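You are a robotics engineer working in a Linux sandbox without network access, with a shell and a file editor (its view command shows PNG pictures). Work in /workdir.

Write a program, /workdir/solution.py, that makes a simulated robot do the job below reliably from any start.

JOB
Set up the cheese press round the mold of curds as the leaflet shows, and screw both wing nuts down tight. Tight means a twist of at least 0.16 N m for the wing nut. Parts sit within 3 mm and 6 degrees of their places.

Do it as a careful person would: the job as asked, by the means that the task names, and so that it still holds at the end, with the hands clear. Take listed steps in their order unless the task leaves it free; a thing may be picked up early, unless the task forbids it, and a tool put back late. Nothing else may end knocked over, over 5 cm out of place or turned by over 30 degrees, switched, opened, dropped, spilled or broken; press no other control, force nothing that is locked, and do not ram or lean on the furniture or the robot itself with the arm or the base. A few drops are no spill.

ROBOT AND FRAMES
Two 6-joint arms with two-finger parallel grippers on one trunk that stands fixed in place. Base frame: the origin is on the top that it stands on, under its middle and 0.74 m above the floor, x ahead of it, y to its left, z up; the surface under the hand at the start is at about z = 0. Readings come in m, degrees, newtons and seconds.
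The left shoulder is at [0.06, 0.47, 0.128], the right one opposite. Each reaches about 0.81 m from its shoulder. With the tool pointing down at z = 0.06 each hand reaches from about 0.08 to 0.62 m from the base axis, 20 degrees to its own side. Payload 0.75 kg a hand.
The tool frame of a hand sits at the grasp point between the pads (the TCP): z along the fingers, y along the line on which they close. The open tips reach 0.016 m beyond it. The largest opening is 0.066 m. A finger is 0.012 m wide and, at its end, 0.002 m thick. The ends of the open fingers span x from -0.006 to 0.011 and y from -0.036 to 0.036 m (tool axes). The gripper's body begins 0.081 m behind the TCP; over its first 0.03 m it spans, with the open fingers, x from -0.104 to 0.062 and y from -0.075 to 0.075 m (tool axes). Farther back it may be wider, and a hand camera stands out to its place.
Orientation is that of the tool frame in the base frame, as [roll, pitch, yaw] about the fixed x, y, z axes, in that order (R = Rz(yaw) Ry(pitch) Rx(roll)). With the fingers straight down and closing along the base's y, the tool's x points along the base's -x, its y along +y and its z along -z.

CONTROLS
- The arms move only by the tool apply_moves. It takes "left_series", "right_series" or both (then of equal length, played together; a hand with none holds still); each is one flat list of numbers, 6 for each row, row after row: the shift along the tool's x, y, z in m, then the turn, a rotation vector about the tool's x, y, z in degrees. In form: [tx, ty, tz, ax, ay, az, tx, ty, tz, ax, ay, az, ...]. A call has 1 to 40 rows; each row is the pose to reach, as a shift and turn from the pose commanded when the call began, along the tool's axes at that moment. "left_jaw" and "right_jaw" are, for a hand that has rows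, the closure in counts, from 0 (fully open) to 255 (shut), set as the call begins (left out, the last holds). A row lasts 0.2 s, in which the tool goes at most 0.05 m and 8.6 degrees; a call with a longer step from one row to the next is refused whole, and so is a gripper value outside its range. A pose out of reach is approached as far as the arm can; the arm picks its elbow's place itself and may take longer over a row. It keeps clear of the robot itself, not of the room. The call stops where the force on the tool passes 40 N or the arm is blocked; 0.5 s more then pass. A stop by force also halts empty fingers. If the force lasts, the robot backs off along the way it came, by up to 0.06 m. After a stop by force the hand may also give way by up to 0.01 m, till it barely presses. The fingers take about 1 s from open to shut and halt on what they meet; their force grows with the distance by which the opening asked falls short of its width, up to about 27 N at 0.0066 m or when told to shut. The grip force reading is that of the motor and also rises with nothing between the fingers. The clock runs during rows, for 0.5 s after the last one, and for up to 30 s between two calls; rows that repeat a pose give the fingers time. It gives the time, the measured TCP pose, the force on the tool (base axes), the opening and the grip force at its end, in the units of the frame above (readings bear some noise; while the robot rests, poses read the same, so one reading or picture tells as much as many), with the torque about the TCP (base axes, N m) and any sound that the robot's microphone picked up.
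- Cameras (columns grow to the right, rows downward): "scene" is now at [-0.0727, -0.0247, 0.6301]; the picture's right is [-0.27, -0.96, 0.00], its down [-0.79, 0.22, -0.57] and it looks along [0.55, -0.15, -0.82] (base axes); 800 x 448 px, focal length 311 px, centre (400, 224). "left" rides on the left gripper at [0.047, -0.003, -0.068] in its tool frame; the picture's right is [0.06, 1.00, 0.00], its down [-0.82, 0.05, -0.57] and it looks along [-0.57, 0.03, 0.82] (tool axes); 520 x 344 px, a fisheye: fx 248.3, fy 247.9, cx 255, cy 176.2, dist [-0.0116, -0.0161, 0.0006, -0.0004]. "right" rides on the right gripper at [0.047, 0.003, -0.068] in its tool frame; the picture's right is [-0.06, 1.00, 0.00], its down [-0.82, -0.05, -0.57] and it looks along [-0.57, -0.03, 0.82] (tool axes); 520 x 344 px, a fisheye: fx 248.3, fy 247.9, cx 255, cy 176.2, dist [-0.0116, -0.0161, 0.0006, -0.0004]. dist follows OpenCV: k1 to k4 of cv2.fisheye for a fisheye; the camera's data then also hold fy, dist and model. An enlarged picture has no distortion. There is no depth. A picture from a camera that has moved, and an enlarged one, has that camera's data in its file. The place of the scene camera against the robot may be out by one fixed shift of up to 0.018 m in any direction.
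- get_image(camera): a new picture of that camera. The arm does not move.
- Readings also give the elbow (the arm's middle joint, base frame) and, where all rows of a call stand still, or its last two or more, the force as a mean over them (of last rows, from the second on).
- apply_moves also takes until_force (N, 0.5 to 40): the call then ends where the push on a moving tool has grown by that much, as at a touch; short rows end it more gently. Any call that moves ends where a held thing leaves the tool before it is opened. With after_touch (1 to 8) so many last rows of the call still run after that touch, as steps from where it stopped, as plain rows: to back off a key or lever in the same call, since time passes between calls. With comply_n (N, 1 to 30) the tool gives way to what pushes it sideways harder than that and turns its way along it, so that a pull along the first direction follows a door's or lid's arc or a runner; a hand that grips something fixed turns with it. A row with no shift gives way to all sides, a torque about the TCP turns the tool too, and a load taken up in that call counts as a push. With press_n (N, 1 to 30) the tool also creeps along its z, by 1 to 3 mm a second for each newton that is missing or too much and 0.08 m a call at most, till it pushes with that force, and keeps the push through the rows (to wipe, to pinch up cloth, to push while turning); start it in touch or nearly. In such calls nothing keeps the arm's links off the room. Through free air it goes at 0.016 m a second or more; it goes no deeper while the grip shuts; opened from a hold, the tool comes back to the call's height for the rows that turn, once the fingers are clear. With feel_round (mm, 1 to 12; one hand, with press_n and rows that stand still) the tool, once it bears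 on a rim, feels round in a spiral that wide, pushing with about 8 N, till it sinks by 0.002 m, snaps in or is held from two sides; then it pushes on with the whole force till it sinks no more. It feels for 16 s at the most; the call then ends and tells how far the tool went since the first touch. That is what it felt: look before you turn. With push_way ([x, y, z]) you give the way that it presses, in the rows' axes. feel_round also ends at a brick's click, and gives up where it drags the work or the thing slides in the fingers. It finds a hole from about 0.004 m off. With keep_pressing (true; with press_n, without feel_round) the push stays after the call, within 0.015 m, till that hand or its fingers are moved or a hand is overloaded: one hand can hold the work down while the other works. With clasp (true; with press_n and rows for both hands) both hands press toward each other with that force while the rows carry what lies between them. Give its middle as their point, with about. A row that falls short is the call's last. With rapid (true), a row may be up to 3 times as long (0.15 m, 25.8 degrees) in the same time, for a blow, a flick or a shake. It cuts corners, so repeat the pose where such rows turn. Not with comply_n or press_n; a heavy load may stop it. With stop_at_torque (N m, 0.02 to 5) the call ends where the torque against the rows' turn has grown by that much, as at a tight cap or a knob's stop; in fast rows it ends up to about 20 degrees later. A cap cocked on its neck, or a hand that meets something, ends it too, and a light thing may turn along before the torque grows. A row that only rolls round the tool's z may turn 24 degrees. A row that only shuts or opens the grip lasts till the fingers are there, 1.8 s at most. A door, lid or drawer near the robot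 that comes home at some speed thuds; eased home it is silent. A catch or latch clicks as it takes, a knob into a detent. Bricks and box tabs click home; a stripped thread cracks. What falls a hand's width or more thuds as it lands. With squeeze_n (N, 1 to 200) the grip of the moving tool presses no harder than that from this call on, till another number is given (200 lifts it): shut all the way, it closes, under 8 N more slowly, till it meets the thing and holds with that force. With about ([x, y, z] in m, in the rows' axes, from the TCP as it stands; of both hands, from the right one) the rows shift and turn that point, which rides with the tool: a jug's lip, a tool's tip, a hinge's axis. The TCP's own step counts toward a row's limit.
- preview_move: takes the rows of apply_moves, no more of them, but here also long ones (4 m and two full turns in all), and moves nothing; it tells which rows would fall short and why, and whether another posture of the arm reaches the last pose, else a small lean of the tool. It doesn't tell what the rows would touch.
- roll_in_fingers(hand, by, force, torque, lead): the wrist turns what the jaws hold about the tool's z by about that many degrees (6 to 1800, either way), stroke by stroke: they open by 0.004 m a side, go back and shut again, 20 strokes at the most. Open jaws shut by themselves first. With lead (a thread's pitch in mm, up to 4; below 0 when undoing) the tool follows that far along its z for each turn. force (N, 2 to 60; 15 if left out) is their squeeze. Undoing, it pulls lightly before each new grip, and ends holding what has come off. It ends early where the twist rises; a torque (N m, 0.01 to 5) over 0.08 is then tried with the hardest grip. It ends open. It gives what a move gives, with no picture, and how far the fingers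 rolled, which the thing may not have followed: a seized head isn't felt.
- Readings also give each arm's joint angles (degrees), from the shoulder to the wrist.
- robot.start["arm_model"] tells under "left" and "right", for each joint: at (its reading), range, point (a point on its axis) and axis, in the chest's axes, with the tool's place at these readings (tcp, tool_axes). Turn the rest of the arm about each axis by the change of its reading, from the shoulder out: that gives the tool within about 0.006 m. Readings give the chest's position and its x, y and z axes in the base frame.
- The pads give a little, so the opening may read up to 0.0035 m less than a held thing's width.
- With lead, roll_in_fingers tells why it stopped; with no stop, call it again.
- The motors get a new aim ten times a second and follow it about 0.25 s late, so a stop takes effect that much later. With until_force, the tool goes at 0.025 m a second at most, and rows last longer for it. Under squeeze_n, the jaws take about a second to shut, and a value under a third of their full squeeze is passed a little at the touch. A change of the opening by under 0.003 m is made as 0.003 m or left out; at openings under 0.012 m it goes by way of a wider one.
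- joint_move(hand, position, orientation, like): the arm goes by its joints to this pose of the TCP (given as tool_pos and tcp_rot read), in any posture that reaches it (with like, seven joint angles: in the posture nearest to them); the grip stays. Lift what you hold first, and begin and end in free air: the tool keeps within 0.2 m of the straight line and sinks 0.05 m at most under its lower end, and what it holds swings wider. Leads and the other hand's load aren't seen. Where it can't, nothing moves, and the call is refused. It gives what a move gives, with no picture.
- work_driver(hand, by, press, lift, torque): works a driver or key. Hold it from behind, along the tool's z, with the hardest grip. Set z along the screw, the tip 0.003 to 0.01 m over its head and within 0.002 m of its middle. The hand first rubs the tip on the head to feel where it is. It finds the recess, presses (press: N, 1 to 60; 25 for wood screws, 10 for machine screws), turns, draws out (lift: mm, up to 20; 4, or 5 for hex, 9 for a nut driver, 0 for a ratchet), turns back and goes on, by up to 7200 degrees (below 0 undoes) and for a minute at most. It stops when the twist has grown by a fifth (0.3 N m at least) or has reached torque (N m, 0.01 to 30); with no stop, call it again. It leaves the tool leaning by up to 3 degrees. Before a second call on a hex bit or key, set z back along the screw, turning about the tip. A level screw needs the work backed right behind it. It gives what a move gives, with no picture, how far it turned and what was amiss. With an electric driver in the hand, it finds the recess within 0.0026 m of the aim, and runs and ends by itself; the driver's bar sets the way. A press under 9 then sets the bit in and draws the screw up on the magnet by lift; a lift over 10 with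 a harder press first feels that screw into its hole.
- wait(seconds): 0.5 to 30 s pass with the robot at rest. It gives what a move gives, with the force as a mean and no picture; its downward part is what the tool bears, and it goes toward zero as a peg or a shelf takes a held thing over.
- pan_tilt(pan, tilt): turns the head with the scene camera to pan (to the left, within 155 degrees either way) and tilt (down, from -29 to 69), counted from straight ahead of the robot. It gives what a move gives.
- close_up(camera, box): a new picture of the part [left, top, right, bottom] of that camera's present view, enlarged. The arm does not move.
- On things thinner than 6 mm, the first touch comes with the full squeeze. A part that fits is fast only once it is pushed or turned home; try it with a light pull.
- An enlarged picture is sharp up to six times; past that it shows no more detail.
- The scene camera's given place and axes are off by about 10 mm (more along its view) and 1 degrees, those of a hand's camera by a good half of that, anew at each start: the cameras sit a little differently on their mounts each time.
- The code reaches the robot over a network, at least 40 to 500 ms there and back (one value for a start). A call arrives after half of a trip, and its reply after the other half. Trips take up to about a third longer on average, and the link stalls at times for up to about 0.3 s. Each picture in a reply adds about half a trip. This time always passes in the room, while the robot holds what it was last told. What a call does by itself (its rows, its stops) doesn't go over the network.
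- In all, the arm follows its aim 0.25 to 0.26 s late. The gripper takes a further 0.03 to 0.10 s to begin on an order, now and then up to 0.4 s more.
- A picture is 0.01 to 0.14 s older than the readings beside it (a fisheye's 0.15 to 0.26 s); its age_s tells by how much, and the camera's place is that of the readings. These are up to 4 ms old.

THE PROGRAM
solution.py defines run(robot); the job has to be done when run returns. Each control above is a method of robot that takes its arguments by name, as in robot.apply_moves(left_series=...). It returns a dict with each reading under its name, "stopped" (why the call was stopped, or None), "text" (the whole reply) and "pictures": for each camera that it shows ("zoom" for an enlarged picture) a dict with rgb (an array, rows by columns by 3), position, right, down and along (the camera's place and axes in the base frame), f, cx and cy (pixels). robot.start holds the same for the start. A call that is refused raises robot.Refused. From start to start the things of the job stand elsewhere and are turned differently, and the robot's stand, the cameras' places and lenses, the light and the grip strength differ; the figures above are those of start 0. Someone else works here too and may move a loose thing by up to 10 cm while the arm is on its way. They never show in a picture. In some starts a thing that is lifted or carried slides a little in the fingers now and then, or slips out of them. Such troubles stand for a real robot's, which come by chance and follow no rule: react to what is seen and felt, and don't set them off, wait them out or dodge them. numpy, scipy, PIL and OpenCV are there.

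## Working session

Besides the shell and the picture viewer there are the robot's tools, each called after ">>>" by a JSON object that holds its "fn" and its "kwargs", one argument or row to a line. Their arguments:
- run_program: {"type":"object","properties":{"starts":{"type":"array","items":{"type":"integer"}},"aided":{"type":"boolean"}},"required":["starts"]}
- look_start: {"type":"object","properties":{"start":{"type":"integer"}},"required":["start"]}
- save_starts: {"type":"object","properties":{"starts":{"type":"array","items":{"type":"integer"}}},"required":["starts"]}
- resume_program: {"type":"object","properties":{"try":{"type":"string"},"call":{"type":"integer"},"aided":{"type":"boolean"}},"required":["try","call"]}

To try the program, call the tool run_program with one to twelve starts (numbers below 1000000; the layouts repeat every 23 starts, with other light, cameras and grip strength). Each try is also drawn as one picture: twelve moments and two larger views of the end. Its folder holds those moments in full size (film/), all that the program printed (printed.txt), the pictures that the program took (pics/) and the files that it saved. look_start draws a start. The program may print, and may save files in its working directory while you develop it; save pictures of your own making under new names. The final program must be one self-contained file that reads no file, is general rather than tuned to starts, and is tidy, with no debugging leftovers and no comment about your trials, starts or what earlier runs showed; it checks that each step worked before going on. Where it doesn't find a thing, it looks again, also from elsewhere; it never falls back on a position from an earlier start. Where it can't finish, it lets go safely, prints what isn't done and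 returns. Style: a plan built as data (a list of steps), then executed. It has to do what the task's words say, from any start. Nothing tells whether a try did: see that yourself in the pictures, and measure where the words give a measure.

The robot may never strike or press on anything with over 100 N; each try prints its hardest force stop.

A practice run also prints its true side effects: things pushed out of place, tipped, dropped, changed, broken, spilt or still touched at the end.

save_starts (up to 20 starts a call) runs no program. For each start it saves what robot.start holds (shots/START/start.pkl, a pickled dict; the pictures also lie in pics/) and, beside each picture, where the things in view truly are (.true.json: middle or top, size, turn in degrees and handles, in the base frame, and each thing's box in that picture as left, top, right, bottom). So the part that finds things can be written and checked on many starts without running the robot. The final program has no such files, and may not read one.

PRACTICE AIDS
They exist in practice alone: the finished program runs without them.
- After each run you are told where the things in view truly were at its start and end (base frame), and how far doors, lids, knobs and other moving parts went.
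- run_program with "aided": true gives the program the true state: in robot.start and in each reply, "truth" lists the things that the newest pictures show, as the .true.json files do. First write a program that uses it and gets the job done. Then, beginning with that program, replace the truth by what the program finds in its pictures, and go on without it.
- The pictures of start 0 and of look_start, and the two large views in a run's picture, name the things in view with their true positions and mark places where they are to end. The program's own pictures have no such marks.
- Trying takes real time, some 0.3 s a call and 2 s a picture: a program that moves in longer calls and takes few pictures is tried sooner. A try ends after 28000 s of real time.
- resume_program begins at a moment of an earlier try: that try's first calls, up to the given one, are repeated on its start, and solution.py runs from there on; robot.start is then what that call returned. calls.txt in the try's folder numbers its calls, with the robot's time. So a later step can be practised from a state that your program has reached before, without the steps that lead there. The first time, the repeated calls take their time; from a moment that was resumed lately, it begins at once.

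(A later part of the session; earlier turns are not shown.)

View /workdir/runs/002_start0/film.png

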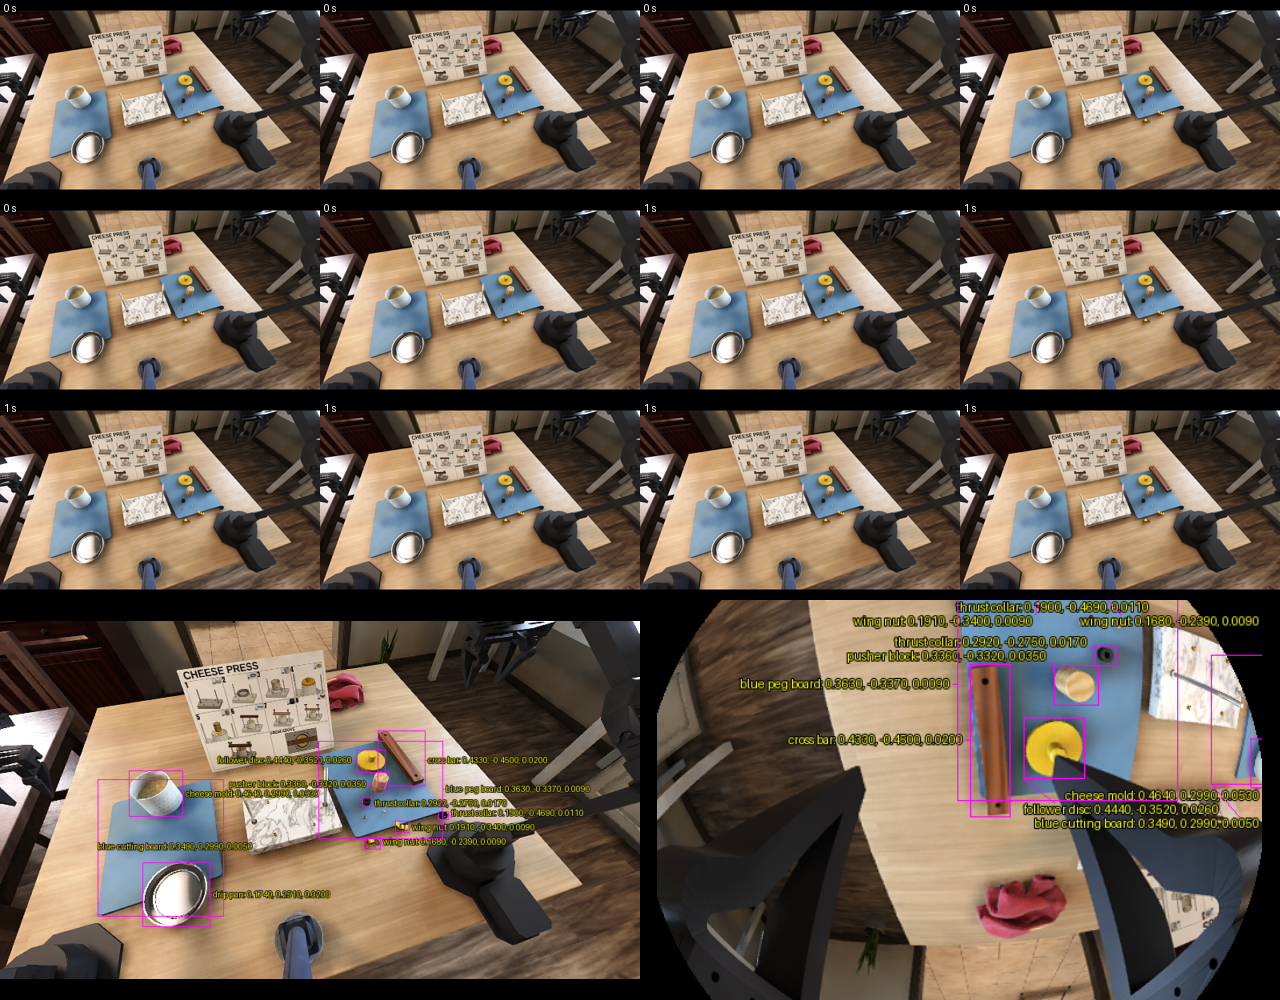

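View /workdir/runs/002_start0/pics/001_zoom.png

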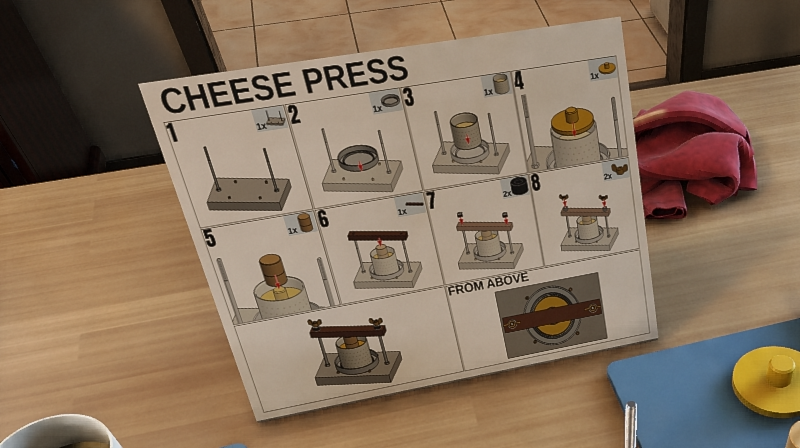

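View /workdir/runs/002_start0/pics/002_zoom.png

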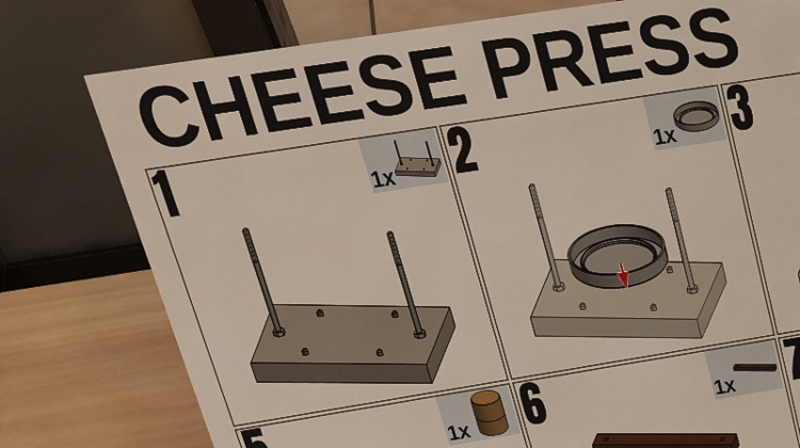

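View /workdir/runs/002_start0/pics/003_zoom.png

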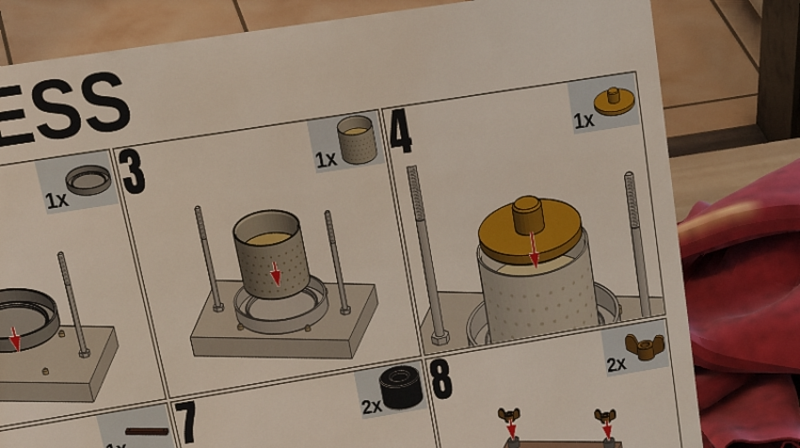

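View /workdir/runs/002_start0/pics/004_zoom.png

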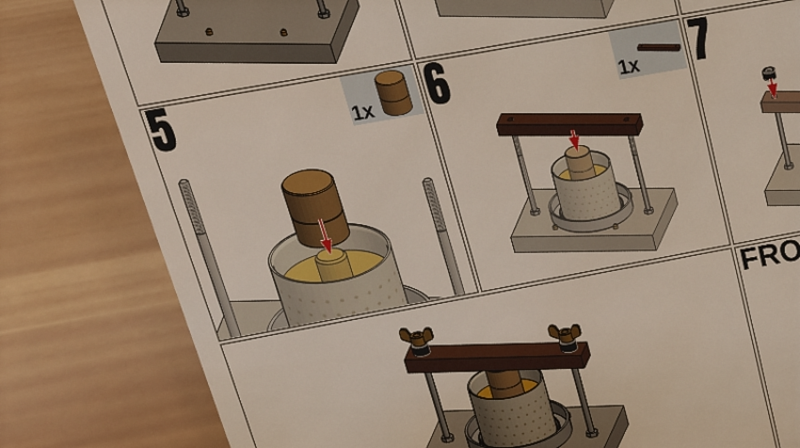

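View /workdir/runs/002_start0/pics/005_zoom.png

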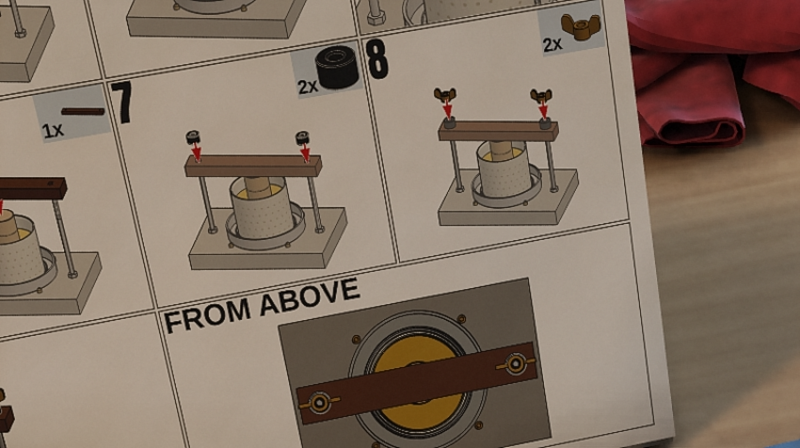

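View /workdir/runs/002_start0/pics/006_zoom.png

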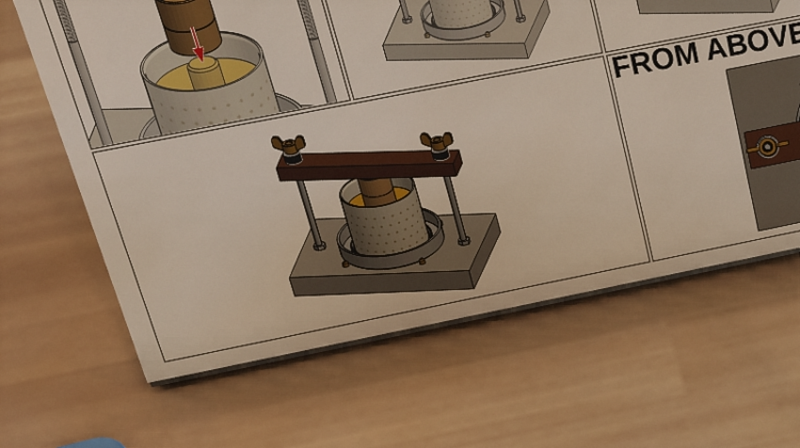

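View /workdir/runs/002_start0/pics/008_zoom.png

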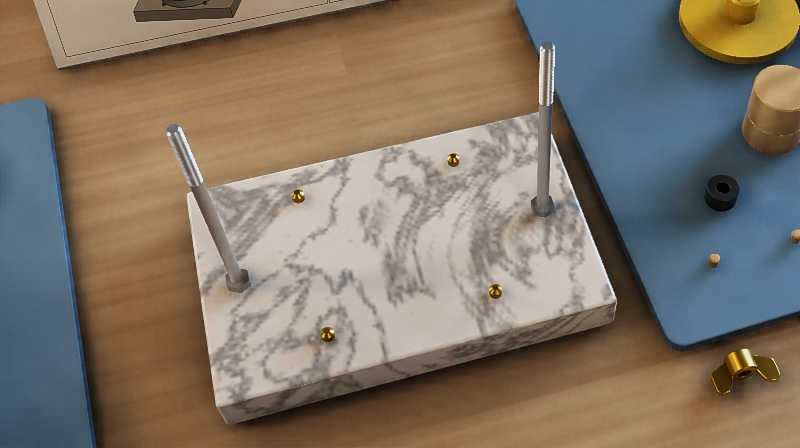

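View /workdir/runs/002_start0/pics/009_zoom.png

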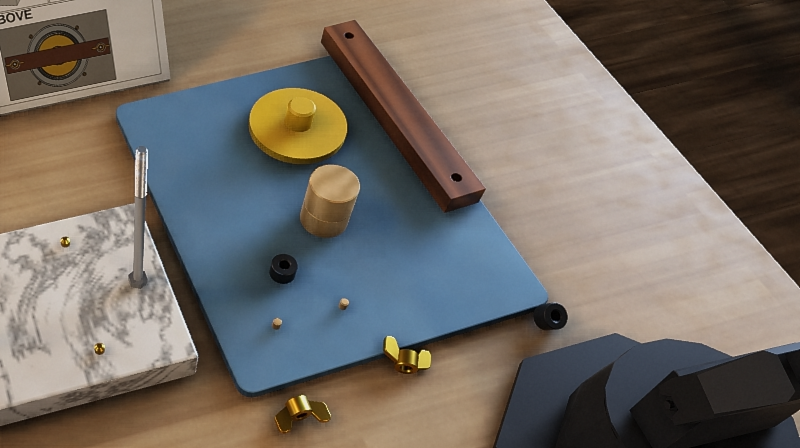

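```bash
cd /workdir; cat > t1.py <<'EOF'
import json,pickle,numpy as np
from PIL import Image
for s in range(20):
    t=json.load(open(f'shots/{s}/pics/000_scene.true.json'))
    st=pickle.load(open(f'shots/{s}/start.pkl','rb'))
    print(s, st['left_tool_pos'], st['right_tool_pos'], st['head pan, tilt'], st['chest position'], st['pictures']['scene']['position'], st['pictures']['scene']['f'])
    for th in t['things']:
        print('    ',th['name'],th['centre'],th['size'],th['yaw'],th['tilt'],th['foot_top_z'])
for k in range(0,20,6):
    im=Image.new('RGB',(1600,448*3))
    for i,s in enumerate(range(k,min(k+6,20))):
        st=pickle.load(open(f'shots/{s}/start.pkl','rb'))
        im.paste(Image.fromarray(st['pictures']['scene']['rgb']),((i%2)*800,(i//2)*448))
    im.save(f'pics/m{k}.png')
EOF
python3 t1.py
```

```text
0 [0.3953, 0.4697, 0.2033] [0.3148, -0.4869, 0.3477] [-15.8, 55.2] [0.0001, 0.0001, 0.128] [-0.0727 -0.0247  0.6301] 311.4
     drip pan [0.174, 0.251, 0.02] [0.14, 0.14, 0.022] -39.0 7 [-0.004, 0.043]
     cheese mold [0.464, 0.299, 0.053] [0.1, 0.1, 0.085] -140.0 0 [0.01, 0.095]
     follower disc [0.444, -0.352, 0.026] [0.092, 0.092, 0.032] -7.0 0 [0.01, 0.042]
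     pusher block [0.336, -0.332, 0.035] [0.042, 0.042, 0.05] 160.0 0 [0.01, 0.06]
     cross bar [0.433, -0.45, 0.02] [0.24, 0.036, 0.02] -177.0 0 [0.01, 0.03]
     thrust collar [0.19, -0.469, 0.011] [0.022, 0.021, 0.014] 99.0 29 [0.0, 0.023]
     thrust collar [0.292, -0.275, 0.017] [0.022, 0.021, 0.014] -153.0 0 [0.01, 0.024]
     wing nut [0.168, -0.239, 0.009] [0.042, 0.018, 0.023] -91.0 90 [0.0, 0.018]
     wing nut [0.191, -0.34, 0.009] [0.042, 0.018, 0.023] 61.0 88 [-0.007, 0.025]
     blue cutting board [0.349, 0.299, 0.005] [0.28, 0.33, 0.01] -87.0 0 [0.0, 0.01]
     blue peg board [0.363, -0.337, 0.009] [0.28, 0.33, 0.018] -88.0 0 [0.0, 0.018]
1 [0.3957, 0.4695, 0.2739] [0.2826, -0.3544, 0.2812] [0.1, 59.8] [-0.0, 0.0, 0.128] [-7.640e-02  1.000e-04  6.233e-01] 296.0
     drip pan [0.24, 0.305, 0.021] [0.14, 0.14, 0.022] -57.0 0 [0.01, 0.032]
     cheese mold [0.414, 0.319, 0.053] [0.1, 0.1, 0.085] -171.0 0 [0.01, 0.095]
     follower disc [0.333, -0.329, 0.026] [0.092, 0.092, 0.032] 0.0 0 [0.01, 0.042]
     pusher block [0.308, -0.492, 0.035] [0.042, 0.042, 0.05] -75.0 0 [0.01, 0.06]
     cross bar [0.453, -0.395, 0.02] [0.24, 0.036, 0.02] 103.0 0 [0.01, 0.03]
     thrust collar [0.205, -0.224, 0.017] [0.022, 0.021, 0.014] 9.0 0 [0.01, 0.024]
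     thrust collar [0.16, -0.369, 0.007] [0.022, 0.021, 0.014] -20.0 0 [0.0, 0.014]
     wing nut [0.215, -0.349, 0.019] [0.042, 0.018, 0.023] 166.0 90 [0.01, 0.028]
     wing nut [0.225, -0.482, 0.019] [0.042, 0.018, 0.023] -23.0 90 [0.01, 0.028]
     blue peg board [0.358, -0.363, 0.009] [0.28, 0.33, 0.018] -91.0 0 [0.0, 0.018]
     blue cutting board [0.341, 0.292, 0.005] [0.28, 0.33, 0.01] -93.0 0 [0.0, 0.01]
     cheese press base [0.305, -0.05, 0.095] [0.25, 0.16, 0.191] -90.0 0 [0.0, 0.191]
2 [0.343, 0.0818, 0.2229] [0.3909, -0.2971, 0.2249] [9.7, 55.7] [-0.0001, 0.0, 0.1279] [-0.0713  0.0152  0.6294] 351.6
     drip pan [0.176, 0.309, 0.019] [0.14, 0.14, 0.022] -142.0 7 [-0.004, 0.042]
     cheese mold [0.459, 0.353, 0.053] [0.1, 0.1, 0.085] 38.0 0 [0.01, 0.095]
     follower disc [0.341, -0.187, 0.026] [0.092, 0.092, 0.032] -88.0 0 [0.01, 0.042]
     pusher block [0.317, -0.385, 0.035] [0.042, 0.042, 0.05] 34.0 0 [0.01, 0.06]
     cross bar [0.468, -0.361, 0.02] [0.24, 0.036, 0.02] -43.0 0 [0.01, 0.03]
     thrust collar [0.184, -0.24, 0.012] [0.022, 0.021, 0.014] 90.0 37 [0.0, 0.024]
     thrust collar [0.148, -0.138, 0.007] [0.022, 0.021, 0.014] 92.0 0 [0.0, 0.014]
     wing nut [0.237, -0.331, 0.019] [0.042, 0.018, 0.023] -21.0 90 [0.01, 0.028]
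     wing nut [0.288, -0.11, 0.011] [0.042, 0.018, 0.023] 1.0 78 [0.0, 0.022]
     cheese press base [0.305, 0.05, 0.095] [0.25, 0.16, 0.191] -90.0 0 [0.0, 0.191]
     blue peg board [0.359, -0.252, 0.009] [0.28, 0.33, 0.018] -88.0 0 [0.0, 0.018]
     cheese press leaflet [0.645, 0.05, 0.133] [0.42, 0.193, 0.265] -90.0 0 [0.0, 0.265]
     blue cutting board [0.357, 0.352, 0.005] [0.28, 0.33, 0.01] -91.0 0 [0.0, 0.01]
3 [0.2883, 0.0028, 0.2225] [0.302, -0.2888, 0.306] [2.6, 61.6] [0.0, 0.0001, 0.128] [-0.0795  0.0037  0.6206] 272.8
     drip pan [0.197, 0.323, 0.021] [0.14, 0.14, 0.022] 103.0 0 [0.01, 0.032]
     cheese mold [0.487, 0.349, 0.053] [0.1, 0.1, 0.085] 167.0 0 [0.01, 0.095]
     follower disc [0.34, -0.19, 0.026] [0.092, 0.092, 0.032] -90.0 0 [0.01, 0.042]
     pusher block [0.326, -0.363, 0.035] [0.042, 0.042, 0.05] 103.0 0 [0.01, 0.06]
     cross bar [0.474, -0.207, 0.02] [0.24, 0.036, 0.02] 69.0 0 [0.01, 0.03]
     thrust collar [0.155, -0.31, 0.007] [0.022, 0.021, 0.014] 103.0 0 [0.0, 0.014]
     thrust collar [0.168, -0.132, 0.01] [0.022, 0.021, 0.014] -86.0 90 [0.0, 0.021]
     wing nut [0.138, -0.135, 0.009] [0.042, 0.018, 0.023] 62.0 90 [0.0, 0.018]
     wing nut [0.175, -0.39, 0.009] [0.042, 0.018, 0.023] 148.0 90 [-0.007, 0.024]
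     cheese press base [0.305, 0.05, 0.095] [0.25, 0.16, 0.191] -90.0 0 [0.0, 0.191]
     blue peg board [0.355, -0.255, 0.009] [0.28, 0.33, 0.018] -90.0 0 [0.0, 0.018]
     cheese press leaflet [0.645, 0.05, 0.133] [0.42, 0.193, 0.265] -90.0 0 [0.0, 0.265]
     blue cutting board [0.345, 0.347, 0.005] [0.28, 0.33, 0.01] -84.0 0 [0.0, 0.01]
4 [0.2885, -0.0013, 0.2227] [0.2643, -0.4011, 0.2939] [8.3, 61.8] [0.0001, 0.0, 0.128] [-0.0806  0.0115  0.6204] 312.2
     drip pan [0.183, 0.321, 0.021] [0.14, 0.14, 0.022] 6.0 0 [0.01, 0.032]
     cheese mold [0.473, 0.351, 0.053] [0.1, 0.1, 0.085] 65.0 0 [0.01, 0.095]
     follower disc [0.358, -0.229, 0.026] [0.092, 0.092, 0.032] 158.0 0 [0.01, 0.042]
     pusher block [0.396, -0.43, 0.035] [0.042, 0.042, 0.05] 18.0 0 [0.01, 0.06]
     cross bar [0.455, -0.305, 0.02] [0.24, 0.036, 0.02] -90.0 0 [0.01, 0.03]
     thrust collar [0.251, -0.257, 0.017] [0.022, 0.021, 0.014] 81.0 0 [0.01, 0.024]
     thrust collar [0.17, -0.269, 0.007] [0.022, 0.021, 0.014] 28.0 0 [0.0, 0.014]
     wing nut [0.223, -0.354, 0.019] [0.042, 0.018, 0.023] -161.0 90 [0.003, 0.034]
     wing nut [0.249, -0.44, 0.019] [0.042, 0.018, 0.023] -141.0 90 [0.003, 0.034]
     cheese press base [0.305, 0.0, 0.095] [0.25, 0.16, 0.191] -90.0 0 [0.0, 0.191]
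     blue peg board [0.355, -0.305, 0.009] [0.28, 0.33, 0.018] -90.0 0 [0.0, 0.018]
     cheese press leaflet [0.645, 0.0, 0.133] [0.42, 0.193, 0.265] -90.0 0 [0.0, 0.265]
     blue cutting board [0.32, 0.346, 0.005] [0.28, 0.33, 0.01] -100.0 0 [0.0, 0.01]
5 [0.3966, 0.4704, 0.2708] [0.3187, -0.4917, 0.2777] [-1.2, 62.0] [-0.0001, -0.0, 0.1278] [-0.0801 -0.0017  0.6201] 322.1
     drip pan [0.222, 0.24, 0.021] [0.14, 0.14, 0.022] -84.0 0 [0.01, 0.032]
     cheese mold [0.426, 0.333, 0.053] [0.1, 0.1, 0.085] -64.0 0 [0.01, 0.095]
     follower disc [0.339, -0.317, 0.026] [0.092, 0.092, 0.032] 84.0 0 [0.01, 0.042]
     pusher block [0.342, -0.541, 0.021] [0.042, 0.042, 0.05] -7.0 90 [-0.001, 0.043]
     cross bar [0.461, -0.447, 0.02] [0.24, 0.036, 0.02] 101.0 0 [0.01, 0.03]
     thrust collar [0.188, -0.32, 0.017] [0.022, 0.021, 0.014] 99.0 0 [0.01, 0.024]
     thrust collar [0.187, -0.378, 0.017] [0.022, 0.021, 0.014] 39.0 0 [0.01, 0.024]
     wing nut [0.279, -0.452, 0.019] [0.042, 0.018, 0.023] -88.0 90 [0.01, 0.028]
     wing nut [0.233, -0.295, 0.019] [0.042, 0.018, 0.023] 60.0 90 [0.003, 0.034]
     blue peg board [0.348, -0.358, 0.009] [0.28, 0.33, 0.018] -94.0 0 [0.0, 0.018]
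     blue cutting board [0.326, 0.291, 0.005] [0.28, 0.33, 0.01] -95.0 0 [0.0, 0.01]
6 [0.3957, 0.4697, 0.2502] [0.3326, -0.4227, 0.2561] [-12.0, 53.5] [0.0001, 0.0, 0.1281] [-0.0687 -0.0194  0.6329] 326.0
     drip pan [0.181, 0.232, 0.021] [0.14, 0.14, 0.022] 117.0 8 [-0.004, 0.045]
     cheese mold [0.415, 0.24, 0.053] [0.1, 0.1, 0.085] -14.0 0 [0.01, 0.095]
     follower disc [0.339, -0.28, 0.026] [0.092, 0.092, 0.032] -167.0 0 [0.01, 0.042]
     pusher block [0.355, -0.495, 0.035] [0.042, 0.042, 0.05] -44.0 0 [0.01, 0.06]
     cross bar [0.465, -0.312, 0.02] [0.24, 0.036, 0.02] -110.0 0 [0.01, 0.03]
     thrust collar [0.254, -0.3, 0.017] [0.022, 0.021, 0.014] 170.0 0 [0.01, 0.024]
     thrust collar [0.247, -0.486, 0.017] [0.022, 0.021, 0.014] -91.0 0 [0.01, 0.024]
     wing nut [0.174, -0.227, 0.009] [0.042, 0.018, 0.023] -36.0 90 [0.0, 0.018]
     wing nut [0.161, -0.329, 0.009] [0.042, 0.018, 0.023] -83.0 90 [0.0, 0.018]
     blue peg board [0.363, -0.363, 0.009] [0.28, 0.33, 0.018] -91.0 0 [0.0, 0.018]
     blue cutting board [0.35, 0.236, 0.005] [0.28, 0.33, 0.01] -89.0 0 [0.0, 0.01]
     cheese press base [0.305, -0.05, 0.095] [0.25, 0.16, 0.191] -90.0 0 [0.0, 0.191]
7 [0.2878, 0.0102, 0.2227] [0.2899, -0.2032, 0.2825] [11.9, 57.9] [-0.0001, -0.0001, 0.1282] [-0.0752  0.0178  0.6261] 361.6
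     drip pan [0.24, 0.402, 0.021] [0.14, 0.14, 0.022] -7.0 0 [0.01, 0.032]
     cheese mold [0.409, 0.419, 0.053] [0.1, 0.1, 0.085] -47.0 0 [0.01, 0.095]
     follower disc [0.311, -0.199, 0.026] [0.092, 0.092, 0.032] 162.0 0 [0.01, 0.042]
     pusher block [0.41, -0.358, 0.035] [0.042, 0.042, 0.05] -136.0 0 [0.01, 0.06]
     cross bar [0.469, -0.179, 0.02] [0.24, 0.036, 0.02] 102.0 0 [0.01, 0.03]
     thrust collar [0.226, -0.218, 0.017] [0.022, 0.021, 0.014] 85.0 0 [0.01, 0.024]
     thrust collar [0.277, -0.303, 0.017] [0.022, 0.021, 0.014] 36.0 0 [0.01, 0.024]
     wing nut [0.207, -0.382, 0.019] [0.042, 0.018, 0.023] -79.0 90 [0.01, 0.028]
     wing nut [0.163, -0.313, 0.009] [0.042, 0.018, 0.023] 32.0 90 [0.0, 0.018]
     cheese press base [0.305, 0.05, 0.095] [0.25, 0.16, 0.191] -90.0 0 [0.0, 0.191]
     blue peg board [0.355, -0.255, 0.009] [0.28, 0.33, 0.018] -90.0 0 [0.0, 0.018]
     cheese press leaflet [0.644, 0.055, 0.133] [0.42, 0.193, 0.265] -90.0 0 [0.0, 0.265]
     blue cutting board [0.332, 0.373, 0.005] [0.28, 0.33, 0.01] -96.0 0 [0.0, 0.01]
8 [0.3951, 0.4708, 0.2034] [0.2873, -0.4308, 0.3368] [-3.9, 50.7] [0.0001, -0.0001, 0.1279] [-0.0629 -0.0066  0.6375] 319.0
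     drip pan [0.194, 0.172, 0.021] [0.14, 0.14, 0.022] -87.0 0 [0.01, 0.032]
     cheese mold [0.441, 0.299, 0.053] [0.1, 0.1, 0.085] -83.0 0 [0.01, 0.095]
     follower disc [0.363, -0.33, 0.026] [0.092, 0.092, 0.032] -19.0 0 [0.01, 0.042]
     pusher block [0.393, -0.43, 0.035] [0.042, 0.042, 0.05] 25.0 0 [0.01, 0.06]
     cross bar [0.455, -0.373, 0.02] [0.24, 0.036, 0.02] -93.0 0 [0.01, 0.03]
     thrust collar [0.143, -0.319, 0.007] [0.022, 0.021, 0.014] -121.0 0 [0.0, 0.014]
     thrust collar [0.208, -0.441, 0.017] [0.022, 0.021, 0.014] 124.0 0 [0.01, 0.024]
     wing nut [0.217, -0.324, 0.019] [0.042, 0.018, 0.023] 137.0 90 [0.003, 0.034]
     wing nut [0.172, -0.381, 0.009] [0.042, 0.018, 0.023] 143.0 90 [-0.007, 0.024]
     blue cutting board [0.32, 0.237, 0.005] [0.28, 0.33, 0.01] -89.0 0 [0.0, 0.01]
     blue peg board [0.355, -0.369, 0.009] [0.28, 0.33, 0.018] -93.0 0 [0.0, 0.018]
9 [0.3967, 0.4707, 0.2828] [0.3731, -0.4441, 0.2876] [-14.2, 54.5] [0.0001, -0.0001, 0.128] [-0.0709 -0.0226  0.6313] 292.9
     drip pan [0.195, 0.253, 0.021] [0.14, 0.14, 0.022] 85.0 0 [0.01, 0.032]
     cheese mold [0.411, 0.219, 0.053] [0.1, 0.1, 0.085] -65.0 0 [0.01, 0.095]
     follower disc [0.356, -0.385, 0.026] [0.092, 0.092, 0.032] -118.0 0 [0.01, 0.042]
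     pusher block [0.518, -0.31, 0.035] [0.042, 0.042, 0.05] -156.0 0 [0.01, 0.06]
     cross bar [0.455, -0.355, 0.02] [0.24, 0.036, 0.02] -90.0 0 [0.01, 0.03]
     thrust collar [0.148, -0.336, 0.007] [0.022, 0.021, 0.014] -166.0 0 [0.0, 0.014]
     thrust collar [0.195, -0.196, 0.01] [0.022, 0.021, 0.014] -179.0 90 [-0.003, 0.024]
     wing nut [0.249, -0.343, 0.019] [0.042, 0.018, 0.023] 51.0 90 [0.01, 0.028]
     wing nut [0.196, -0.376, 0.019] [0.042, 0.018, 0.023] 109.0 90 [0.01, 0.028]
     blue peg board [0.355, -0.355, 0.009] [0.28, 0.33, 0.018] -90.0 0 [0.0, 0.018]
     blue cutting board [0.32, 0.274, 0.005] [0.28, 0.33, 0.01] -80.0 0 [0.0, 0.01]
10 [0.2885, 0.0038, 0.2227] [0.3409, -0.4212, 0.3222] [5.5, 59.1] [0.0, -0.0, 0.1281] [-0.0757  0.0081  0.6242] 363.4
     drip pan [0.19, 0.308, 0.021] [0.14, 0.14, 0.022] 154.0 0 [0.01, 0.032]
     cheese mold [0.363, 0.296, 0.053] [0.1, 0.1, 0.085] -109.0 0 [0.01, 0.095]
     follower disc [0.427, -0.255, 0.026] [0.092, 0.092, 0.032] -171.0 0 [0.01, 0.042]
     pusher block [0.396, -0.435, 0.035] [0.042, 0.042, 0.05] -23.0 0 [0.01, 0.06]
     cross bar [0.461, -0.369, 0.02] [0.24, 0.036, 0.02] 0.0 0 [0.01, 0.03]
     thrust collar [0.242, -0.35, 0.017] [0.022, 0.021, 0.014] 15.0 0 [0.01, 0.024]
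     thrust collar [0.146, -0.203, 0.007] [0.022, 0.021, 0.014] 47.0 0 [0.0, 0.014]
     wing nut [0.174, -0.313, 0.009] [0.042, 0.018, 0.023] 92.0 90 [0.0, 0.018]
     wing nut [0.174, -0.385, 0.009] [0.042, 0.018, 0.023] -137.0 90 [-0.007, 0.024]
     cheese press base [0.305, 0.0, 0.095] [0.25, 0.16, 0.191] -90.0 0 [0.0, 0.191]
     blue peg board [0.354, -0.322, 0.009] [0.28, 0.33, 0.018] -88.0 0 [0.0, 0.018]
     cheese press leaflet [0.645, 0.0, 0.133] [0.42, 0.193, 0.265] -90.0 0 [0.0, 0.265]
     blue cutting board [0.354, 0.329, 0.005] [0.28, 0.33, 0.01] -90.0 0 [0.0, 0.01]
11 [0.3956, 0.4695, 0.2037] [0.3952, -0.4705, 0.2029] [-3.1, 64.0] [0.0002, 0.0002, 0.1279] [-0.0837 -0.0041  0.6173] 311.7
     drip pan [0.227, 0.39, 0.021] [0.14, 0.14, 0.022] -124.0 0 [0.01, 0.032]
     cheese mold [0.402, 0.334, 0.053] [0.1, 0.1, 0.085] -84.0 0 [0.01, 0.095]
     follower disc [0.34, -0.24, 0.026] [0.092, 0.092, 0.032] -90.0 0 [0.01, 0.042]
     pusher block [0.366, -0.418, 0.035] [0.042, 0.042, 0.05] 78.0 0 [0.01, 0.06]
     cross bar [0.48, -0.269, 0.02] [0.24, 0.036, 0.02] 108.0 0 [0.01, 0.03]
     thrust collar [0.209, -0.171, 0.017] [0.022, 0.021, 0.014] -170.0 0 [0.01, 0.024]
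     thrust collar [0.229, -0.381, 0.017] [0.022, 0.021, 0.014] 79.0 0 [0.01, 0.024]
     wing nut [0.177, -0.301, 0.011] [0.042, 0.018, 0.023] 70.0 0 [0.0, 0.023]
     wing nut [0.15, -0.236, 0.009] [0.042, 0.018, 0.023] -15.0 90 [0.0, 0.018]
     blue cutting board [0.347, 0.349, 0.005] [0.28, 0.33, 0.01] -84.0 0 [0.0, 0.01]
     blue peg board [0.355, -0.305, 0.009] [0.28, 0.33, 0.018] -90.0 0 [0.0, 0.018]
12 [0.3963, 0.4705, 0.2623] [0.2927, -0.3314, 0.2679] [5.5, 56.4] [-0.0001, -0.0001, 0.128] [-0.0715  0.0084  0.6282] 344.3
     drip pan [0.214, 0.316, 0.021] [0.14, 0.14, 0.022] 141.0 0 [0.01, 0.032]
     cheese mold [0.468, 0.365, 0.053] [0.1, 0.1, 0.085] 21.0 0 [0.01, 0.095]
     follower disc [0.307, -0.393, 0.026] [0.092, 0.092, 0.032] -87.0 0 [0.01, 0.042]
     pusher block [0.329, -0.279, 0.035] [0.042, 0.042, 0.05] -54.0 0 [0.01, 0.06]
     cross bar [0.431, -0.383, 0.02] [0.24, 0.036, 0.02] 70.0 0 [0.01, 0.03]
     thrust collar [0.29, -0.105, 0.012] [0.022, 0.021, 0.014] -125.0 36 [-0.002, 0.026]
     thrust collar [0.177, -0.403, 0.007] [0.022, 0.021, 0.014] -29.0 0 [0.0, 0.014]
     wing nut [0.14, -0.335, 0.009] [0.042, 0.018, 0.023] 86.0 90 [0.0, 0.018]
     wing nut [0.222, -0.163, 0.019] [0.042, 0.018, 0.023] -43.0 90 [0.003, 0.034]
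     blue peg board [0.355, -0.255, 0.009] [0.28, 0.33, 0.018] -90.0 0 [0.0, 0.018]
     blue cutting board [0.347, 0.347, 0.005] [0.28, 0.33, 0.01] -89.0 0 [0.0, 0.01]
13 [0.3958, 0.4695, 0.246] [0.2977, -0.4052, 0.2516] [-12.8, 54.7] [0.0001, -0.0001, 0.1279] [-0.0707 -0.0202  0.631 ] 356.2
     drip pan [0.243, 0.184, 0.021] [0.14, 0.14, 0.022] -101.0 0 [0.01, 0.032]
     cheese mold [0.452, 0.306, 0.053] [0.1, 0.1, 0.085] 84.0 0 [0.01, 0.095]
     follower disc [0.34, -0.29, 0.026] [0.092, 0.092, 0.032] -90.0 0 [0.01, 0.042]
     pusher block [0.367, -0.378, 0.035] [0.042, 0.042, 0.05] -139.0 0 [0.01, 0.06]
     cross bar [0.506, -0.293, 0.02] [0.24, 0.036, 0.02] 94.0 0 [0.01, 0.03]
     thrust collar [0.284, -0.437, 0.017] [0.022, 0.021, 0.014] 57.0 0 [0.01, 0.024]
     thrust collar [0.16, -0.243, 0.007] [0.022, 0.021, 0.014] 60.0 0 [0.0, 0.014]
     wing nut [0.177, -0.322, 0.009] [0.042, 0.018, 0.023] 89.0 90 [-0.007, 0.024]
     wing nut [0.231, -0.412, 0.019] [0.042, 0.018, 0.023] 81.0 90 [0.01, 0.028]
     blue peg board [0.355, -0.355, 0.009] [0.28, 0.33, 0.018] -90.0 0 [0.0, 0.018]
     blue cutting board [0.31, 0.254, 0.005] [0.28, 0.33, 0.01] -89.0 0 [0.0, 0.01]
     cheese press base [0.305, -0.05, 0.095] [0.25, 0.16, 0.191] -90.0 0 [0.0, 0.191]
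14 [0.3951, 0.4707, 0.203] [0.3206, -0.4434, 0.3295] [-1.1, 61.1] [0.0001, 0.0001, 0.1281] [-0.0787 -0.0016  0.6213] 292.2
     drip pan [0.235, 0.285, 0.021] [0.14, 0.14, 0.022] -74.0 0 [0.01, 0.032]
     cheese mold [0.443, 0.248, 0.053] [0.1, 0.1, 0.085] -33.0 0 [0.01, 0.095]
     follower disc [0.312, -0.251, 0.026] [0.092, 0.092, 0.032] -58.0 0 [0.01, 0.042]
     pusher block [0.387, -0.421, 0.035] [0.042, 0.042, 0.05] 4.0 0 [0.01, 0.06]
     cross bar [0.455, -0.355, 0.02] [0.24, 0.036, 0.02] -90.0 0 [0.01, 0.03]
     thrust collar [0.293, -0.4, 0.017] [0.022, 0.021, 0.014] 89.0 0 [0.01, 0.024]
     thrust collar [0.196, -0.354, 0.017] [0.022, 0.021, 0.014] -155.0 0 [0.01, 0.024]
     wing nut [0.179, -0.262, 0.01] [0.042, 0.018, 0.023] -103.0 143 [-0.004, 0.025]
     wing nut [0.224, -0.508, 0.009] [0.042, 0.018, 0.023] 28.0 131 [-0.005, 0.023]
     blue cutting board [0.308, 0.249, 0.005] [0.28, 0.33, 0.01] -96.0 0 [0.0, 0.01]
     blue peg board [0.355, -0.355, 0.009] [0.28, 0.33, 0.018] -90.0 0 [0.0, 0.018]
15 [0.3963, 0.4695, 0.2554] [0.3581, -0.3936, 0.2616] [0.1, 62.9] [0.0, -0.0, 0.1282] [-8.160e-02  1.000e-04  6.189e-01] 372.1
     drip pan [0.21, 0.279, 0.021] [0.14, 0.14, 0.022] 83.0 0 [0.01, 0.032]
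     cheese mold [0.407, 0.313, 0.053] [0.1, 0.1, 0.085] 72.0 0 [0.01, 0.095]
     follower disc [0.334, -0.277, 0.026] [0.092, 0.092, 0.032] -108.0 0 [0.01, 0.042]
     pusher block [0.399, -0.419, 0.035] [0.042, 0.042, 0.05] -121.0 0 [0.01, 0.06]
     cross bar [0.455, -0.303, 0.02] [0.24, 0.036, 0.02] -86.0 0 [0.01, 0.03]
     thrust collar [0.149, -0.237, 0.007] [0.022, 0.021, 0.014] -165.0 0 [0.0, 0.014]
     thrust collar [0.211, -0.431, 0.017] [0.022, 0.021, 0.014] -4.0 0 [0.01, 0.024]
     wing nut [0.243, -0.309, 0.019] [0.042, 0.018, 0.023] -90.0 90 [0.003, 0.034]
     wing nut [0.283, -0.402, 0.019] [0.042, 0.018, 0.023] -86.0 90 [0.01, 0.028]
     blue peg board [0.355, -0.309, 0.009] [0.28, 0.33, 0.018] -86.0 0 [0.0, 0.018]
     blue cutting board [0.366, 0.35, 0.005] [0.28, 0.33, 0.01] -90.0 0 [0.0, 0.01]
16 [0.397, 0.4707, 0.2954] [0.2863, -0.3803, 0.3005] [-3.7, 54.8] [-0.0002, -0.0001, 0.1278] [-0.0687 -0.0059  0.6309] 358.3
     drip pan [0.222, 0.315, 0.021] [0.14, 0.14, 0.022] -141.0 0 [0.01, 0.032]
     cheese mold [0.458, 0.291, 0.053] [0.1, 0.1, 0.085] 171.0 0 [0.01, 0.095]
     follower disc [0.34, -0.29, 0.026] [0.092, 0.092, 0.032] -90.0 0 [0.01, 0.042]
     pusher block [0.556, -0.398, 0.021] [0.042, 0.042, 0.05] -81.0 90 [-0.007, 0.049]
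     cross bar [0.349, -0.497, 0.02] [0.24, 0.036, 0.02] -94.0 5 [0.0, 0.04]
     thrust collar [0.191, -0.296, 0.017] [0.022, 0.021, 0.014] -67.0 0 [0.01, 0.024]
     thrust collar [0.153, -0.254, 0.007] [0.022, 0.021, 0.014] -61.0 0 [0.0, 0.014]
     wing nut [0.25, -0.434, 0.019] [0.042, 0.018, 0.023] -78.0 90 [0.01, 0.028]
     wing nut [0.167, -0.383, 0.009] [0.042, 0.018, 0.023] 117.0 90 [0.0, 0.018]
     blue peg board [0.355, -0.355, 0.009] [0.28, 0.33, 0.018] -90.0 0 [0.0, 0.018]
     blue cutting board [0.347, 0.276, 0.005] [0.28, 0.33, 0.01] -82.0 0 [0.0, 0.01]
     cheese press base [0.305, -0.05, 0.095] [0.25, 0.16, 0.191] -90.0 0 [0.0, 0.191]
17 [0.2878, 0.0171, 0.2227] [0.3413, -0.2403, 0.2509] [3.3, 52.1] [0.0, -0.0, 0.128] [-0.0649  0.0054  0.6352] 276.3
     drip pan [0.249, 0.386, 0.021] [0.14, 0.14, 0.022] 129.0 0 [0.01, 0.032]
     cheese mold [0.446, 0.31, 0.053] [0.1, 0.1, 0.085] -13.0 0 [0.01, 0.095]
     follower disc [0.333, -0.285, 0.026] [0.092, 0.092, 0.032] -53.0 0 [0.01, 0.042]
     pusher block [0.363, -0.438, 0.021] [0.042, 0.042, 0.05] -167.0 90 [0.0, 0.042]
     cross bar [0.45, -0.214, 0.02] [0.24, 0.036, 0.02] -86.0 0 [0.01, 0.03]
     thrust collar [0.148, -0.381, 0.007] [0.022, 0.021, 0.014] 95.0 0 [0.0, 0.014]
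     thrust collar [0.181, -0.296, 0.012] [0.022, 0.021, 0.014] -96.0 41 [0.0, 0.025]
     wing nut [0.232, -0.188, 0.019] [0.042, 0.018, 0.023] 10.0 90 [0.01, 0.028]
     wing nut [0.157, -0.157, 0.009] [0.042, 0.018, 0.023] -142.0 90 [0.0, 0.018]
     cheese press base [0.305, 0.05, 0.095] [0.25, 0.16, 0.191] -90.0 0 [0.0, 0.191]
     blue peg board [0.355, -0.255, 0.009] [0.28, 0.33, 0.018] -90.0 0 [0.0, 0.018]
     cheese press leaflet [0.638, 0.083, 0.133] [0.42, 0.193, 0.265] -91.0 0 [0.0, 0.265]
     blue cutting board [0.346, 0.385, 0.005] [0.28, 0.33, 0.01] -88.0 0 [0.0, 0.01]
18 [0.3955, 0.471, 0.2031] [0.2911, -0.3008, 0.3289] [3.3, 65.8] [0.0, -0.0, 0.1279] [-0.0868  0.0042  0.615 ] 288.2
     drip pan [0.184, 0.299, 0.021] [0.14, 0.14, 0.022] -59.0 0 [0.01, 0.032]
     cheese mold [0.457, 0.395, 0.053] [0.1, 0.1, 0.085] 65.0 0 [0.01, 0.095]
     follower disc [0.343, -0.216, 0.026] [0.092, 0.092, 0.032] -105.0 0 [0.01, 0.042]
     pusher block [0.355, -0.338, 0.035] [0.042, 0.042, 0.05] -119.0 0 [0.01, 0.06]
     cross bar [0.433, -0.235, 0.02] [0.24, 0.036, 0.02] -91.0 0 [0.01, 0.03]
     thrust collar [0.254, -0.241, 0.017] [0.022, 0.021, 0.014] -73.0 0 [0.01, 0.024]
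     thrust collar [0.216, -0.32, 0.017] [0.022, 0.021, 0.014] 165.0 0 [0.01, 0.024]
     wing nut [0.156, -0.302, 0.009] [0.042, 0.018, 0.023] 116.0 90 [-0.007, 0.024]
     wing nut [0.215, -0.393, 0.011] [0.042, 0.018, 0.023] 180.0 0 [0.0, 0.023]
     blue cutting board [0.345, 0.353, 0.005] [0.28, 0.33, 0.01] -88.0 0 [0.0, 0.01]
     blue peg board [0.333, -0.234, 0.009] [0.28, 0.33, 0.018] -91.0 0 [0.0, 0.018]
19 [0.3961, 0.4696, 0.2642] [0.3903, -0.3453, 0.2698] [-9.0, 53.9] [-0.0001, 0.0002, 0.128] [-0.0683 -0.0144  0.6324] 331.2
     drip pan [0.196, 0.29, 0.021] [0.14, 0.14, 0.022] 19.0 0 [0.01, 0.032]
     cheese mold [0.456, 0.393, 0.053] [0.1, 0.1, 0.085] 167.0 0 [0.01, 0.095]
     follower disc [0.328, -0.192, 0.026] [0.092, 0.092, 0.032] -88.0 0 [0.01, 0.042]
     pusher block [0.271, -0.426, 0.021] [0.042, 0.042, 0.05] 173.0 90 [-0.004, 0.046]
     cross bar [0.445, -0.253, 0.02] [0.24, 0.036, 0.02] -88.0 0 [0.01, 0.03]
     thrust collar [0.194, -0.284, 0.017] [0.022, 0.021, 0.014] 31.0 0 [0.01, 0.024]
     thrust collar [0.185, -0.368, 0.017] [0.022, 0.021, 0.014] 73.0 0 [0.01, 0.024]
     wing nut [0.238, -0.409, 0.012] [0.042, 0.018, 0.023] 114.0 71 [-0.009, 0.033]
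     wing nut [0.232, -0.204, 0.019] [0.042, 0.018, 0.023] -91.0 90 [0.003, 0.034]
     blue peg board [0.345, -0.256, 0.009] [0.28, 0.33, 0.018] -88.0 0 [0.0, 0.018]
     blue cutting board [0.343, 0.333, 0.005] [0.28, 0.33, 0.01] -90.0 0 [0.0, 0.01]
```

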